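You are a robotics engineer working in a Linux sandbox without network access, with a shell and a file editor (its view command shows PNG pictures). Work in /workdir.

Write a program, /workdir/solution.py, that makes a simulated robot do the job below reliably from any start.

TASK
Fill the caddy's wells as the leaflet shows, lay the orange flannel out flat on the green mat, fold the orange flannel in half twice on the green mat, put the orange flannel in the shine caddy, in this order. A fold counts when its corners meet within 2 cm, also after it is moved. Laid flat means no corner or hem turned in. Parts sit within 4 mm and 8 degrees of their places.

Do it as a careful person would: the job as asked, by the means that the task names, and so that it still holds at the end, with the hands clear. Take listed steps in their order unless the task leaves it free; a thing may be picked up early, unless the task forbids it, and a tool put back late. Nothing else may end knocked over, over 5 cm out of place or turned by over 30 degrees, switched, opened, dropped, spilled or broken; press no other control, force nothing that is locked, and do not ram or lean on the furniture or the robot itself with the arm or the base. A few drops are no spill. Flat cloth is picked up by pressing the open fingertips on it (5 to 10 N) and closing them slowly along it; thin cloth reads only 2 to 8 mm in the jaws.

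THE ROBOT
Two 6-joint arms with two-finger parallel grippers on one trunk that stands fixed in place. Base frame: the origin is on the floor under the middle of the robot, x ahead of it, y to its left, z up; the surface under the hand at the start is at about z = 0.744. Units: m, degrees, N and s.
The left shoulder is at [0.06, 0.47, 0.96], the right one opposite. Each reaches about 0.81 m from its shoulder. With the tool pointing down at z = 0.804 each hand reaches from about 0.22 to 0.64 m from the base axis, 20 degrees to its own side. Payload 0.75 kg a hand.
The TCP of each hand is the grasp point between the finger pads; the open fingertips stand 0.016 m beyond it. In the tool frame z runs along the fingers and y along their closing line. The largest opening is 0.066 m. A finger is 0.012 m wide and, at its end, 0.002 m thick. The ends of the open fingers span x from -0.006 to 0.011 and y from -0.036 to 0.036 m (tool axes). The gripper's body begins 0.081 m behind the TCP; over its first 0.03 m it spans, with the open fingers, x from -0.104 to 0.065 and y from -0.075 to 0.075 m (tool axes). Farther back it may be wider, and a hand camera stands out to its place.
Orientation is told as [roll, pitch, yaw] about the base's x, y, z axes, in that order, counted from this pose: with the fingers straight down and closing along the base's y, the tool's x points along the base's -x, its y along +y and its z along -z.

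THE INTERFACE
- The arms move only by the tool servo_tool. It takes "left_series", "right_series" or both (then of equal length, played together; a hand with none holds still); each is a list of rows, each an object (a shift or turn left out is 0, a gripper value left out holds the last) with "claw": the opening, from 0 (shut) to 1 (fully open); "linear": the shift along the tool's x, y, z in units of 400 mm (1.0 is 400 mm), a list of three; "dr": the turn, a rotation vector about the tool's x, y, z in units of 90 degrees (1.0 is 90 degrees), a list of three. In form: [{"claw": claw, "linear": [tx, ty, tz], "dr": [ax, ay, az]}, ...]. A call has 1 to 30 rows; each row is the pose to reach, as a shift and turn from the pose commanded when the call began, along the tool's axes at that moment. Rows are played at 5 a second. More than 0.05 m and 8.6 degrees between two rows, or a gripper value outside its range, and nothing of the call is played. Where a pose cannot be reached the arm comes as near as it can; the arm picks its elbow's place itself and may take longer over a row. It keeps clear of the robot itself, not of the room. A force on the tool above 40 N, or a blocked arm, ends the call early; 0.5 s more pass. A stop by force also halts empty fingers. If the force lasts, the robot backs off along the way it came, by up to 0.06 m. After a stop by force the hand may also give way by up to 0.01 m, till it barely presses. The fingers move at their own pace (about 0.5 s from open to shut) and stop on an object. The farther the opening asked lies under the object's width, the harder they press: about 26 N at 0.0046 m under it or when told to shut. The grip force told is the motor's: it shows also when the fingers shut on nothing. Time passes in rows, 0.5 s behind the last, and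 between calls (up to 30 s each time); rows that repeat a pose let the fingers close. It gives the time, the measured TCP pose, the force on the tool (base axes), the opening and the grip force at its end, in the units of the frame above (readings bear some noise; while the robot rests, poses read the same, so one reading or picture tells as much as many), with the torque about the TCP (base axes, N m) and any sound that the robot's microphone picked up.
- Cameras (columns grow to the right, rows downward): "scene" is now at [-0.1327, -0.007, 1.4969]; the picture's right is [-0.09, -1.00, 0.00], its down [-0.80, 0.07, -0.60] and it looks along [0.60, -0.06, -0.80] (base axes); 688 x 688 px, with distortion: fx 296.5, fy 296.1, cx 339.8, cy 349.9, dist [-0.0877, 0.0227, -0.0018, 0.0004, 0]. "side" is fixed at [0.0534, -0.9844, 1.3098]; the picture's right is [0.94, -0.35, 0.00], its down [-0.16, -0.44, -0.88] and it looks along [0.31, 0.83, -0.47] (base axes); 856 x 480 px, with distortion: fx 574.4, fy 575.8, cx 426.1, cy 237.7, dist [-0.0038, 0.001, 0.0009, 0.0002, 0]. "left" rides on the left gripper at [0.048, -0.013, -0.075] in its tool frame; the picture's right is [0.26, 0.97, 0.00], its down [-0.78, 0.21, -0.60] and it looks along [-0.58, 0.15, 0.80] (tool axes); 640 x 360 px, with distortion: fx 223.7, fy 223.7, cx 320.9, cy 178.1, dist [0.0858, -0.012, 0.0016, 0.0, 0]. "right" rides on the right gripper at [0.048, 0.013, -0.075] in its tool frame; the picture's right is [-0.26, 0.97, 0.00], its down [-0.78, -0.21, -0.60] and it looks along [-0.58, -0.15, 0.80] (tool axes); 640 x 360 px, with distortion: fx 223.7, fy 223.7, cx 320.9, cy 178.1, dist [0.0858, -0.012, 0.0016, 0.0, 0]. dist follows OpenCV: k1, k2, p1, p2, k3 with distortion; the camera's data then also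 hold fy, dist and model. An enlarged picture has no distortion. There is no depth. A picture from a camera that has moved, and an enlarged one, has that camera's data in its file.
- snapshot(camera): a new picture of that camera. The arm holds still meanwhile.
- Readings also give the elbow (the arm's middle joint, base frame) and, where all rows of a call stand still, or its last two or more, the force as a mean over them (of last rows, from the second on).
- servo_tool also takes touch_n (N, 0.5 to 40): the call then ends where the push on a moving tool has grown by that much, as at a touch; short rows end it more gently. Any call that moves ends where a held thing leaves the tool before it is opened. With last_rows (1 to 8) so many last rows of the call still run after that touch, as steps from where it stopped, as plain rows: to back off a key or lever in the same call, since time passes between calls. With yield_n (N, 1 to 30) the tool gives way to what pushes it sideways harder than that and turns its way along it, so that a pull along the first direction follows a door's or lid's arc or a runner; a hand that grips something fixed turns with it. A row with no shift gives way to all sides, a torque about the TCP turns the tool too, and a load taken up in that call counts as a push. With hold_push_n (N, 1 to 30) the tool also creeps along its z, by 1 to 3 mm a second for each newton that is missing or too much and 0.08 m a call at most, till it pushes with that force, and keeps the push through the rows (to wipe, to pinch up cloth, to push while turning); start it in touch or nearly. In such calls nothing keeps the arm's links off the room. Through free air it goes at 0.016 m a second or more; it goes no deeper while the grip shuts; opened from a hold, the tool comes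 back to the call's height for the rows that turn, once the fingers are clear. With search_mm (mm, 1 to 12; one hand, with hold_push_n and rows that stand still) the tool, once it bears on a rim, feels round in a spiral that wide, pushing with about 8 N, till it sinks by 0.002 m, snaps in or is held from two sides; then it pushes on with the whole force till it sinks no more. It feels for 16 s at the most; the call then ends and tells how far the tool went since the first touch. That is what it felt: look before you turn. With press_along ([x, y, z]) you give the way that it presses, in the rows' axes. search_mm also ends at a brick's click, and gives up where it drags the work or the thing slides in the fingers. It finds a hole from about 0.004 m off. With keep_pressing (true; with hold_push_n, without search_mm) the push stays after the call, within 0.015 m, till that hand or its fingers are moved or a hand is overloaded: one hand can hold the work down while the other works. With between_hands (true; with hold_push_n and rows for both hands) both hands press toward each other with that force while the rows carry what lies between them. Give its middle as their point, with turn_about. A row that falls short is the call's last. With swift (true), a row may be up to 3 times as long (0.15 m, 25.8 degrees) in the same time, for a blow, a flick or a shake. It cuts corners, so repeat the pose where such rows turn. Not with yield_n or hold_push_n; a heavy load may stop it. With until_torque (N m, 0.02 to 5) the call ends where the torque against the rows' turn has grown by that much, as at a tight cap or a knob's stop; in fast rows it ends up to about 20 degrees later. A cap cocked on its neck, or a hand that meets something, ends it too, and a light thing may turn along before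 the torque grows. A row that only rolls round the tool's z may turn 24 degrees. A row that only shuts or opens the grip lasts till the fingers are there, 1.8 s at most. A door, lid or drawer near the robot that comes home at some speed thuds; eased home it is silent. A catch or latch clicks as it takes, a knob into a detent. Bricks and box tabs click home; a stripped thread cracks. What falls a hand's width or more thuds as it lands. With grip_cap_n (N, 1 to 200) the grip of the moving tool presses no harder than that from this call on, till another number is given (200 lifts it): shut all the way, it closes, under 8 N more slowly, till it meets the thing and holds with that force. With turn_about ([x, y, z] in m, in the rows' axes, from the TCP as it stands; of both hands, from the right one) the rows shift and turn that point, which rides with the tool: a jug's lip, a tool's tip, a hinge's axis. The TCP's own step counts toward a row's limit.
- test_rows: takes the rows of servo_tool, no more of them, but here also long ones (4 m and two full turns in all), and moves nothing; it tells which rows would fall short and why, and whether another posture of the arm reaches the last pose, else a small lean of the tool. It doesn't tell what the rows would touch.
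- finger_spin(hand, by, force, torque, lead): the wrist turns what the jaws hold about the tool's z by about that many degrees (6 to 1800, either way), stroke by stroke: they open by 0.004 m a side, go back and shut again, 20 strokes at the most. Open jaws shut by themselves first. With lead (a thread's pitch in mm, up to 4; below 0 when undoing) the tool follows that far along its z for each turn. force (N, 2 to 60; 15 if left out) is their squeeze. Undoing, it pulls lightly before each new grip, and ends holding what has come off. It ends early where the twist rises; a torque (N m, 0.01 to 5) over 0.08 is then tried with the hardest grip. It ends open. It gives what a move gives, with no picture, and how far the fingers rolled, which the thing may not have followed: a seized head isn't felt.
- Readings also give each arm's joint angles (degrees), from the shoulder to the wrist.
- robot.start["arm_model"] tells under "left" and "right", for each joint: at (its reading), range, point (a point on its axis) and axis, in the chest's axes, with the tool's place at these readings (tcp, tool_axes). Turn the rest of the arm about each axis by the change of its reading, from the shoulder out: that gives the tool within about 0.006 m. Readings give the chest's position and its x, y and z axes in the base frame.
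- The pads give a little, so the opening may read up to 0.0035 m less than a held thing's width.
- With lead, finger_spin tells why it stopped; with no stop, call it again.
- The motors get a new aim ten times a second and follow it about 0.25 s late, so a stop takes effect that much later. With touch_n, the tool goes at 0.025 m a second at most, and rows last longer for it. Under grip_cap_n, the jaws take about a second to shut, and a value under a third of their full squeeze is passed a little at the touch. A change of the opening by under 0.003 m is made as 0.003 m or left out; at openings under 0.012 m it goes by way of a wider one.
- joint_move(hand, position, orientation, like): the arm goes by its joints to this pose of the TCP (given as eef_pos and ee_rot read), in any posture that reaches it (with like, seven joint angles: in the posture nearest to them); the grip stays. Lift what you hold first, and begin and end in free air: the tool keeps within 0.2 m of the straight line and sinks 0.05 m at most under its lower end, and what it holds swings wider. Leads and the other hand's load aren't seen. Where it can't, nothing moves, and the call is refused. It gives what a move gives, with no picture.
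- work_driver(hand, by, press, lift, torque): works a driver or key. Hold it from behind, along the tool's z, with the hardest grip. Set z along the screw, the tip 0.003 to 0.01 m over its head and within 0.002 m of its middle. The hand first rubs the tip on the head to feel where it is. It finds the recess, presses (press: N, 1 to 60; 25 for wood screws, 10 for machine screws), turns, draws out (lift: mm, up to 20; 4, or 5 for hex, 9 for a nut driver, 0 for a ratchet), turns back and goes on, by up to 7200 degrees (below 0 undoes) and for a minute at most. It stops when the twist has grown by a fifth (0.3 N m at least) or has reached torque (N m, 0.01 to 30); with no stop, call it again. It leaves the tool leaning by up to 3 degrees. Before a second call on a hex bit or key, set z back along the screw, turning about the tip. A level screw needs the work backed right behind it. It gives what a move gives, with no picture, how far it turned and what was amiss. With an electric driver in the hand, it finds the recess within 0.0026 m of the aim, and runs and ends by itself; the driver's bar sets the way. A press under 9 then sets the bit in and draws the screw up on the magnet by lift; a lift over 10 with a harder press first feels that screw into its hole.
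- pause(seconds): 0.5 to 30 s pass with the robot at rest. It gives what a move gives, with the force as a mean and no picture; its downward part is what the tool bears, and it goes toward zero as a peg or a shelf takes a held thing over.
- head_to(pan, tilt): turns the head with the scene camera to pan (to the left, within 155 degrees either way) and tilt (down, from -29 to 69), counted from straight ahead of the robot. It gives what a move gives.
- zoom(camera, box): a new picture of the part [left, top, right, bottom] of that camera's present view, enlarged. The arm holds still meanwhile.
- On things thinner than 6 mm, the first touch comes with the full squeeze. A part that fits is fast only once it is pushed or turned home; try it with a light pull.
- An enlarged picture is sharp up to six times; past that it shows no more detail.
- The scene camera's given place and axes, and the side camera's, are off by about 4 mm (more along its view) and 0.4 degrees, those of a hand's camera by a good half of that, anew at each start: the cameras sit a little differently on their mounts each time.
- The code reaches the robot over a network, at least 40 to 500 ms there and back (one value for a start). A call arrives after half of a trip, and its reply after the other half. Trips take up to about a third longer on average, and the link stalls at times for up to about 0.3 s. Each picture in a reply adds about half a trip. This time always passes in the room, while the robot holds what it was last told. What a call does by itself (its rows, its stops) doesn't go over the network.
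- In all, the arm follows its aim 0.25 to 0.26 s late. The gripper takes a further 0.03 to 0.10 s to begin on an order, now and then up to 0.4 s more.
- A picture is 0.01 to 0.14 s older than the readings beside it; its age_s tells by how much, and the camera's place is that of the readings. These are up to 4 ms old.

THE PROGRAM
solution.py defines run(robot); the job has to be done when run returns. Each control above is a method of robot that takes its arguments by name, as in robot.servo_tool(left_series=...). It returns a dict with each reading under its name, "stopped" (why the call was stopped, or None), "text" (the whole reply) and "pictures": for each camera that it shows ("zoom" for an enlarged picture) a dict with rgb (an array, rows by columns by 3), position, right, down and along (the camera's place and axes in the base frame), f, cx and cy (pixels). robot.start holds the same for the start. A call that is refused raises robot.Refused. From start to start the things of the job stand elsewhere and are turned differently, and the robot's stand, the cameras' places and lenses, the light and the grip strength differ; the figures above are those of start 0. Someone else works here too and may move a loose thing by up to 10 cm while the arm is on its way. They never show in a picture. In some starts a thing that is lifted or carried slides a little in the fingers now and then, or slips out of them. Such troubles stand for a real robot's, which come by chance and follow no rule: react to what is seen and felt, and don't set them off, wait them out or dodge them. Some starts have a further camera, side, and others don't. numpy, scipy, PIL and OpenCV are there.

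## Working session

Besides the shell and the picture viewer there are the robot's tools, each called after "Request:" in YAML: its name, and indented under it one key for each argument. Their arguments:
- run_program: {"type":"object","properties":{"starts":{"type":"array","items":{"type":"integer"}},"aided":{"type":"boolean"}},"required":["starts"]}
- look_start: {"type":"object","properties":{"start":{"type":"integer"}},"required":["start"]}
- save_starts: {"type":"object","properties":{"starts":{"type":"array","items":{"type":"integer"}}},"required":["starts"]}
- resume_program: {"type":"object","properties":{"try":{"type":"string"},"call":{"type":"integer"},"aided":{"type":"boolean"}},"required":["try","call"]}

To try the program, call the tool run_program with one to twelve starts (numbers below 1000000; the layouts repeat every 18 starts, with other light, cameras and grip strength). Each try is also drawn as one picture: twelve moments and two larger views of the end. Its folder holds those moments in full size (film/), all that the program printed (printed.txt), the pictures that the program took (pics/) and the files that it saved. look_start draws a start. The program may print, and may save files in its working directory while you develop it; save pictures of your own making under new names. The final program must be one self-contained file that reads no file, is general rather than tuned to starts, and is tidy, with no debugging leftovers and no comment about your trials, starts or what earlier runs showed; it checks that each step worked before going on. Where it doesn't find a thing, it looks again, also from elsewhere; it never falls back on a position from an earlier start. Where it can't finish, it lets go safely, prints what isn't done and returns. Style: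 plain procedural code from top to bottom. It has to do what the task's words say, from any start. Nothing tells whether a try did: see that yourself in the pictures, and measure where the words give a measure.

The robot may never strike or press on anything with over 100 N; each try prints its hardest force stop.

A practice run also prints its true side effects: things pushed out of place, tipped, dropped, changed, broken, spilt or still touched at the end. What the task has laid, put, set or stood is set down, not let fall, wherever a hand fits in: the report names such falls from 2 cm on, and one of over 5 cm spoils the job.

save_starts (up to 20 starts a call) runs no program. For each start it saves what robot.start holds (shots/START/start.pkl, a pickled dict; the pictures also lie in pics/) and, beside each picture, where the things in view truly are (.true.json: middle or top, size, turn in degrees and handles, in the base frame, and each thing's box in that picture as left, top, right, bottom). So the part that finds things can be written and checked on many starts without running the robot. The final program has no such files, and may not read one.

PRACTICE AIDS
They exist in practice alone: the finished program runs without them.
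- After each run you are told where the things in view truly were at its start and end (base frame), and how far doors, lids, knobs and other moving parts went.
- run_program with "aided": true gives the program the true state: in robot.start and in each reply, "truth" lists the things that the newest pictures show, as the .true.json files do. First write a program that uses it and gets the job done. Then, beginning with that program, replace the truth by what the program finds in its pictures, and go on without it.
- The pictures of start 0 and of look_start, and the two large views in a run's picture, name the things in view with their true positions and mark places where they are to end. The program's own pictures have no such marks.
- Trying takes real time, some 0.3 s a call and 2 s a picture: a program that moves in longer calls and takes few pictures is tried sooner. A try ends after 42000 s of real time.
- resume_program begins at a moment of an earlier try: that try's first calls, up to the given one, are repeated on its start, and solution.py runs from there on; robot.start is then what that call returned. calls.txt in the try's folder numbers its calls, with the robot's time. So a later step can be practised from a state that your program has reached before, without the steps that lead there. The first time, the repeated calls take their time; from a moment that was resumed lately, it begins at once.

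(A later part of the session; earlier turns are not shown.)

```bash
cd /workdir && cat dev/load.py dev/tips.py dev/cache.py dev/resume.py dev/build.sh dev/mont.py; cat runs/008_start5/log.txt | cut -c1-260 | head -120; cat shots/5/pics/*scene*.true.json | head -c 5000
```

```text
import glob, pickle, json, os, sys
for _f in sorted(glob.glob('/workdir/dev/[1-8][0-9]_*.py')): exec(compile(open(_f).read(), _f, 'exec'))
from PIL import Image
np.set_printoptions(precision=4, suppress=True, linewidth=220)
def saveim(p, a): Image.fromarray(np.clip(a, 0, 255).astype(np.uint8)).save(p)
def load_run(run):
    """calls, views (with rgb, 'call', 'file'), state"""
    calls, views, st = pickle.load(open(run + '/log.pkl', 'rb'))
    fs = [f for f in sorted(glob.glob(run + '/pics/*.png'), key=lambda f: int(os.path.basename(f).split('_')[0])) if not os.path.basename(f).startswith('000')]
    out = []
    for (k, v), f in zip(views, fs):
        v = dict(v); v['rgb'] = np.array(Image.open(f).convert('RGB')); v['call'] = k; v['file'] = f; v.pop('colours', None); out.append(v)
    assert len(fs) == len(views), (len(fs), len(views))
    return calls, out, st
def truth_of(start):
    return {t['name']: t for t in json.load(open(f'/workdir/shots/{start % 18}/pics/000_scene.true.json'))['things']}
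def num(run): return int(run.rstrip('/').split('start')[-1])
def tool_view(v):
    return placed(v, v['mount'][0], v['mount'][1])
def replay_aims(calls):
    """commanded pose per hand after each call (valid while no stops)"""
    aim={}; out=[]
    for name,args,rep in calls:
        if name=='joint_move':
            aim[args['hand']]=(np.array(args['position']),Rotation.from_euler('xyz',args['orientation'],degrees=True).as_matrix()@FINGERS_DOWN)
        if name=='servo_tool':
            for h in HANDS:
                if h+'_series' in args and h in aim:
                    r=args[h+'_series'][-1]; p,R=aim[h]
                    aim[h]=(p+R@np.array(r.get('linear',[0,0,0]))*.4, R@turn(np.array(r.get('dr',[0,0,0]))*math.pi/2))
                    if rep['stopped'] or 'hold_push_n' in args: aim.pop(h)
        out.append(dict(aim))
    return out
def rep_pose(rep,h):
    return np.array(rep[h+'_eef_pos']),Rotation.from_euler('xyz',rep[h+'_ee_rot'],degrees=True).as_matrix()@FINGERS_DOWN
def jac(h,q):
    p,R=pose_of(h,q); J=np.zeros((6,6))
    for i in range(6):
        p2,R2=pose_of(h,q+np.eye(6)[i]*1e-5); J[:3,i]=(p2-p)/1e-5; J[3:,i]=turn_between(R,R2)/1e-5
    return J
# tips.py runs... : draws the tips found in the zooms of runs
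exec(open('dev/load.py').read())
def flannels(run):
    calls,views,st=load_run(run); state.update(st); out=[]
    wide=[v for v in views if not v.get('hand') and 'dist' in v]
    if wide: state['tint']=bench_tint(wide[0])
    for v in views:
        if v.get('hand') or 'dist' in v or 'orange flannel' not in v.get('truth',{}): continue
        t=v['truth']['orange flannel']
        if t['top_z']>0.82: continue
        c=np.array(t['own_corners'])+np.r_[st['mat'][:2]-truth_of(num(run))['green mat']['top'][:2],0]
        if np.abs(project(v,np.array(t['centre']))-344).max()>200: continue
        m=np.array(t['centre']); f=map_flannel(v,m-.23,m+.23)
        if f is None: continue
        describe(f); f['true']=c; f['view']=v; f['open']=t['lies_open']; out.append(f)
    return out
def draw(f,size=400):
    lo,hi=f['outline'].min(0),f['outline'].max(0); m=(lo+hi)/2; r=max((hi-lo).max()/2+.02,.17)
    g=level_grid(m-r,m+r,2*r/size,CLOTH_Z)[:size,:size][::-1,::-1]
    im=np.ascontiguousarray(sample(f['view']['rgb'],project(f['view'],g)))
    P=lambda p:(int((m[1]+r-p[1])/(2*r)*size),int((m[0]+r-p[0])/(2*r)*size))
    for c in f['true']: cv2.circle(im,P(c),7,(0,255,255),1)
    for t in f['tips']:
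        cv2.line(im,P(t['point']),P(t['point']+.02*t['inward']),(0,0,255),1)
        cv2.putText(im,'%d'%(100*t['corner']),P(t['point']-.012*t['inward']+[0,.008,0]),0,.42,(255,255,255),1,cv2.LINE_AA)
    cv2.putText(im,'%d:%s %.2f a%.2f'%(num(f['view']['file'].split('/')[1]),f['view']['file'].split('/')[-1][:3],f['open'],f['area']/FLANNEL**2),(2,12),0,.42,(255,255,0),1,cv2.LINE_AA)
    return im
def grid_of(ims,cols):
    ims=ims+[ims[0]*0]*(-len(ims)%cols); return np.vstack([np.hstack(ims[i:i+cols]) for i in range(0,len(ims),cols)])
if __name__=='__main__' and len(sys.argv)>1:
    fs=[f for run in sys.argv[1:] for f in flannels(run)]
    saveim('pics/m.png',grid_of([draw(f,320) for f in fs],5))
import glob, pickle, base64, zlib, sys
out = {}
for f in sorted(glob.glob('/workdir/runs/*/marks.pkl')):
    m = pickle.load(open(f, 'rb')).get('calibrated')
    if m and (len(sys.argv) < 2 or f.split('/')[-2].split('start')[-1] in sys.argv[1:]):
        s = m[1]
        out[tuple(round(float(v), 3) for v in s['mount']['left'][0]) + tuple(round(float(v), 2) for v in (s['lens']['f'], s['lens']['cx']))] = {k: s[k] for k in ('errors', 'mat', 'caddy', 'scene errors')}
open('/workdir/dev/_cache.py', 'w').write('\nCACHE = %r\n' % base64.b64encode(zlib.compress(pickle.dumps(out))))
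print(len(out), list(out)[:3])
import sys, pickle, base64, zlib
m = pickle.load(open(sys.argv[1] + '/marks.pkl', 'rb'))[sys.argv[2]]
open('/workdir/dev/_state.py', 'w').write('\nSAVED = %r\n' % base64.b64encode(zlib.compress(pickle.dumps(m))))
print('call', m[0], 'clock', m[1]['readings']['clock'])
#!/bin/bash
# build.sh exp.py -> dev build with logging; build.sh -> final
cd /workdir
if [ -n "$1" ]; then cat dev/[1-8][0-9]_*.py dev/dbg.py "$@" > solution.py; else cat dev/[1-9][0-9]_*.py > solution.py; fi
python3 -m py_compile solution.py && wc -l solution.py; date
import sys, glob
from PIL import Image, ImageDraw
# mont.py out cols width files...
out, cols, w = sys.argv[1], int(sys.argv[2]), int(sys.argv[3])
fs = sys.argv[4:]
ims = []
for f in fs:
    im = Image.open(f).convert('RGB'); im = im.resize((w, int(im.height * w / im.width)), Image.LANCZOS)
    d = ImageDraw.Draw(im); t = f.split('/')[1].split('_start')[-1] + ':' + f.split('/')[-1][:-4] if f.startswith('runs') else f.split('/')[-1][:-4]
    d.rectangle((0, 0, 6 * len(t) + 4, 12), fill=(0, 0, 0)); d.text((2, 0), t, fill=(255, 255, 0)); ims.append(im)
rows = [ims[i:i + cols] for i in range(0, len(ims), cols)]
W = Image.new('RGB', (w * cols, sum(max(i.height for i in r) for r in rows)))
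y = 0
for r in rows:
    for j, im in enumerate(r): W.paste(im, (j * w, y))
    y += max(i.height for i in r)
W.save(out)
3 t8 cached calibration
3 t8 MODE 1
5 t8 CLOTH LOOK 0 area 0.45 0.32 [[0.616, 0.38, 0.741], [0.583, 0.298, 0.741], [0.624, 0.305, 0.742], [0.514, 0.458, 0.741]] top 0.79 sides [0.1284 0.0884 0.0416 0.1884]
5 t8 MARK look0
10 t16 push left [0.5877 0.325  0.76  ] miss [-1.6 -2.2  4. ] [-0.1  0.   0.1] F [-5.9, 1.0, 8.6] w 0.0446 0.0
14 t22 up left [0.5893 0.3247 0.7864] miss [-0.  -2.5  0.4] [0.  0.1 0. ] F [0.1, -0.4, -6.2] w 0.0022 28.9
21 t38 CLOTH LOOK 1 area 0.47 0.43 [[0.414, -0.038, 0.757], [0.506, 0.011, 0.748], [0.389, 0.191, 0.769], [0.495, 0.04, 0.748]] top 0.776 sides [0.1128 0.1046 0.2157 0.1857]
21 t38 MARK look1
21 t38 PAIR [0.3947 0.2301 0.745 ] 0.2925608517199744 [ 0.3525 -0.0363  0.745 ] 0.4563256776780122
26 t48 push left [0.4132 0.2071 0.7641] miss [-2.7 -0.4  4.1] [-0.   0.3 -0.6] F [-1.8, 0.5, 6.6] w 0.0451 0.3
26 t48 push right [ 0.3694 -0.01    0.7632] miss [-3.2  2.7  3.2] [ 0.4 -0.   0. ] F [-4.8, -6.1, 8.9] w 0.045 0.0
30 t63 up left [0.4166 0.2023 0.7937] miss [ 0.7 -5.2  3.7] [-0.3 -0.1 -0.7] F [2.4, -1.4, -4.7] w 0.0034 29.0
31 t64 up right [ 0.3696 -0.0103  0.7895] miss [-3.   2.4 -0.5] [ 0.2  0.1 -0.1] F [-0.5, 1.2, -5.1] w 0.0021 3.6
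34 t67 CLOTH lifted 0.22 [[0.437, -0.138, 0.979], [0.485, 0.092, 0.889], [0.407, 0.134, 1.053], [0.468, -0.019, 0.981]] top 1.09 sides [0.123  0.2516 0.1864 0.1798]
36 t70 STRETCH 0.22266324893439432 0.23147707130242623 68.8 [11.2, -11.9, 5.7] [-11.7, -11.4, -8.0] 0.0034 0.0018
38 t72 CLOTH stretched 0.21 [[0.607, -0.132, 0.945], [0.685, 0.111, 0.883], [0.6, 0.132, 1.036], [0.663, -0.016, 0.984]] top 1.074 sides [0.1346 0.2626 0.1763 0.169 ]
40 t74 CLOTH half 0.19 [[0.501, -0.138, 0.839], [0.569, 0.096, 0.751], [0.505, 0.133, 0.924], [0.551, -0.018, 0.845]] top 0.959 sides [0.1301 0.2591 0.1881 0.1765]
41 t76 laid left [0.3165 0.1405 0.7641] miss [3.9 0.5 3.1] [-0.2 -0.3  0.4] F [4.6, -0.8, 12.6] w 0.0034 28.8
41 t76 laid right [ 0.314  -0.0796  0.7628] miss [ 2.5 -0.5  1.8] [ 0.2  0.  -0.4] F [4.6, 2.7, 9.8] w 0.0018 29.3
46 t85 CLOTH LOOK 2 area 0.69 0.62 [[0.363, -0.137, 0.777], [0.518, 0.077, 0.746], [0.308, 0.126, 0.756], [0.411, -0.021, 0.746]] top 0.777 sides [0.1293 0.266  0.2159 0.1798]
46 t85 MARK look2
46 t85 PAIR [0.5198 0.0765 0.745 ] 0.8805778106721547 [ 0.2922 -0.1018  0.745 ] 0.2750747579287564
51 t94 push left [0.4931 0.0683 0.7632] miss [-1.6 -2.1  3. ] [-0.1 -0.2 -0.5] F [-3.6, 4.0, 8.9] w 0.045 0.3
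51 t94 push right [ 0.3165 -0.0858  0.7632] miss [-2.4  0.2  3.2] [ 0.3  0.1 -0. ] F [-0.3, -3.8, 9.4] w 0.045 0.1
55 t100 up left [0.4923 0.0684 0.7892] miss [-2.4 -2.  -0.9] [ 0.2  0.  -0.4] F [-0.7, -0.8, -5.0] w 0.0019 29.0
56 t101 up right [ 0.3194 -0.0848  0.7932] miss [0.5 1.2 3.2] [ 0.2 -0.2 -0.4] F [1.5, -0.3, -4.0] w 0.0019 22.1
59 t104 CLOTH lifted 0.13 [[0.414, -0.091, 0.991], [0.428, 0.159, 1.076], [0.378, 0.093, 0.823], [0.369, -0.134, 0.889]] top 1.076 sides [0.1195 0.2644 0.2662 0.2366]
61 t107 STRETCH 0.23186160292785915 0.24712117300005676 106.2 [11.2, -11.0, 5.1] [-11.2, -11.5, -7.6] 0.0019 0.0018
63 t110 STRETCH 0.24712117300005676 0.2532739075343765 108.8 [-6.8, 4.5, -6.5] [11.7, 15.2, 7.0] 0.0019 0.0018
65 t112 CLOTH stretched 0.16 [[0.613, -0.084, 0.979], [0.612, 0.172, 1.056], [0.626, 0.093, 0.803], [0.609, -0.153, 0.87]] top 1.056 sides [0.1291 0.2673 0.2654 0.2555]
67 t114 CLOTH half 0.2 [[0.517, -0.084, 0.862], [0.527, 0.167, 0.943], [0.548, 0.076, 0.745], [0.53, -0.134, 0.761]] top 0.943 sides [0.1134 0.2639 0.2189 0.2114]
68 t116 laid left [0.3151 0.154  0.7633] miss [ 2.4 -0.2  2.3] [-0.4 -0.2  0.4] F [3.7, -1.7, 11.5] w 0.0019 29.1
68 t116 laid right [ 0.3136 -0.0887  0.7634] miss [2.9 1.  2.4] [ 0.5 -0.3 -0. ] F [3.8, 3.7, 10.4] w 0.0018 21.7
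73 t126 CLOTH LOOK 3 area 0.80 0.71 [[0.389, -0.091, 0.76], [0.321, 0.16, 0.765], [0.546, 0.103, 0.745], [0.474, -0.134, 0.741]] top 0.765 sides [0.0971 0.2601 0.233  0.2477]
73 t126 MARK look3
73 t126 PAIR [0.5467 0.103  0.745 ] 0.652803809576793 [ 0.4929 -0.127   0.745 ] 0.23018418016288617
78 t135 push left [0.5212 0.0841 0.7642] miss [-2.9 -1.7  3.9] [ 0.1 -0.3 -0.4] F [-10.7, 9.4, 8.9] w 0.0454 0.3
78 t135 push right [ 0.4697 -0.103   0.7716] miss [-2.6  9.9 11.6] [ 1.  -0.8  0.6] F [1.7, 3.3, 9.3] w 0.0446 0.1
82 t151 up left [0.5159 0.0732 0.7925] miss [ -8.2 -12.7   2.2] [-0.5 -0.  -1.3] F [3.4, -7.0, -5.1] w 0.0027 29.0
83 t152 up right [ 0.4677 -0.1046  0.7914] miss [-4.6  8.4  1.4] [ 0.4 -0.3  0.5] F [0.9, 2.2, -4.6] w 0.0022 27.6
86 t155 CLOTH lifted 0.15 [[0.371, -0.088, 0.827], [0.406, 0.172, 0.845], [0.429, 0.144, 1.054], [0.43, -0.063, 1.033]] top 1.072 sides [0.2157 0.263  0.2121 0.2081]
88 t158 STRETCH 0.18088312489690583 0.18315756163618335 157.2 [11.5, -15.3, 6.9] [-10.1, -8.6, -7.8] 0.0027 0.0022
90 t160 CLOTH stretched 0.12 [[0.613, -0.083, 0.803], [0.627, 0.168, 0.823], [0.621, 0.14, 1.038], [0.633, -0.061, 1.027]] top 1.058 sides [0.226  0.2522 0.2169 0.2017]
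92 t162 CLOTH half 0.22 [[0.54, -0.087, 0.751], [0.518, 0.173, 0.747], [0.524, 0.142, 0.924], [0.533, -0.061, 0.903]] top 0.941 sides [0.1544 0.261  0.1798 0.2043]
93 t165 laid left [0.3181 0.1196 0.7651] miss [5.4 0.5 4.1] [-0.3 -0.3  0.4] F [3.9, -1.7, 13.0] w 0.0027 29.3
93 t165 laid right [ 0.3176 -0.0593  0.7658] miss [ 4.7 -0.8  4.8] [ 0.4 -0.3 -0.4] F [4.5, 3.6, 10.7] w 0.0022 26.9
98 t180 CLOTH LOOK 4 area 0.88 0.78 [[0.528, -0.097, 0.75], [0.509, 0.175, 0.746], [0.337, 0.149, 0.748], [0.347, -0.053, 0.746]] top 0.763 sides [0.1863 0.2727 0.174  0.2023]
98 t180 MARK look4
{"time_s": 0.0, "things": [{"name": "wax tin", "centre": [0.352, 0.513, 0.753], "size": [0.056, 0.056, 0.027], "yaw": 90.0, "tilt": 0, "foot_top_z": [0.74, 0.767], "box": [163, 282, 187, 304]}, {"name": "dauber", "centre": [0.337, 0.302, 0.779], "size": [0.028, 0.028, 0.078], "yaw": -141.0, "tilt": 0, "foot_top_z": [0.74, 0.818], "box": [241, 289, 257, 314]}, {"name": "cream jar", "centre": [0.345, 0.402, 0.764], "size": [0.044, 0.044, 0.048], "yaw": -33.0, "tilt": 0, "foot_top_z": [0.74, 0.788], "box": [201, 285, 224, 309]}, {"name": "edge dye bottle", "centre": [0.435, 0.313, 0.777], "size": [0.033, 0.033, 0.075], "yaw": 137.0, "tilt": 0, "foot_top_z": [0.74, 0.815], "box": [246, 257, 263, 285]}, {"name": "orange flannel", "centre": [0.593, 0.403, 0.756], "corners": [[0.491, 0.471, 0.741], [0.583, 0.298, 0.741], [0.654, 0.337, 0.749], [0.603, 0.476, 0.779]], "top_z": 0.79, "own_corners": [[0.616, 0.38, 0.741], [0.583, 0.298, 0.741], [0.624, 0.305, 0.742], [0.514, 0.458, 0.741]], "lies_open": 0.32, "box": [204, 211, 276, 258]}, {"name": "green mat", "top": [0.445, 0.065, 0.744], "size": [0.36, 0.36], "yaw": -90.0}, {"name": "caddy", "top": [0.475, -0.26, 0.746], "size": [0.23, 0.195], "yaw": -90.0},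 {"name": "shine caddy", "centre": [0.435, -0.26, 0.756], "size": [0.25, 0.295, 0.032], "yaw": -90.0, "tilt": 0, "foot_top_z": [0.74, 0.772], "box": [421, 257, 526, 362]}, {"name": "steel shank", "centre": [0.38, 0.673, 0.76], "size": [0.067, 0.015, 0.004], "yaw": 0.0, "tilt": 0, "foot_top_z": [0.758, 0.761], "box": [116, 267, 131, 287]}, {"name": "heel dowel", "centre": [0.473, 0.675, 0.769], "size": [0.008, 0.008, 0.04], "yaw": 0.0, "tilt": 0, "foot_top_z": [0.749, 0.789], "box": [130, 243, 139, 253]}, {"name": "heel dowel", "centre": [0.518, 0.675, 0.769], "size": [0.008, 0.008, 0.04], "yaw": 0.0, "tilt": 0, "foot_top_z": [0.749, 0.789], "box": [137, 232, 145, 242]}]}
```

View /workdir/start0/pics/000_scene.png

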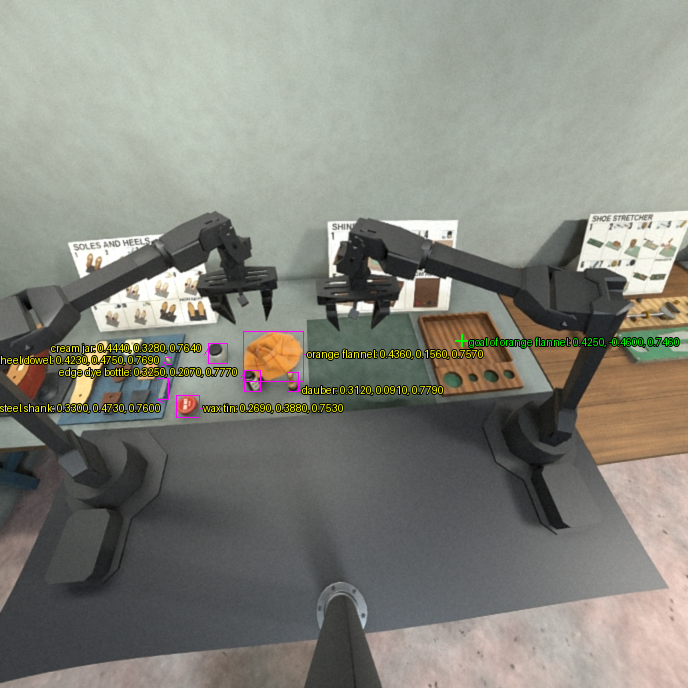

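```bash
cd /workdir && ls runs/008_start5/pics | grep png | tr '\n' ' '; python3 dev/mont.py pics/m.png 4 400 $(ls runs/008_start5/pics/*zoom*.png | tail -12); python3 dev/cache.py
```

```text
000_left.png 000_right.png 000_scene.png 000_side.png 005_scene.png 006_zoom.png 025_scene.png 026_zoom.png 042_zoom.png 046_zoom.png 049_zoom.png 056_scene.png 057_zoom.png 073_zoom.png 080_zoom.png 082_zoom.png 089_scene.png 090_zoom.png 105_zoom.png 110_zoom.png 112_zoom.png 118_scene.png 119_zoom.png 8 [(0.047, -0.012, -0.076, 305.5, 339.8), (0.048, -0.013, -0.076, 317.0, 339.8), (0.047, -0.013, -0.076, 351.3, 339.8)]
```

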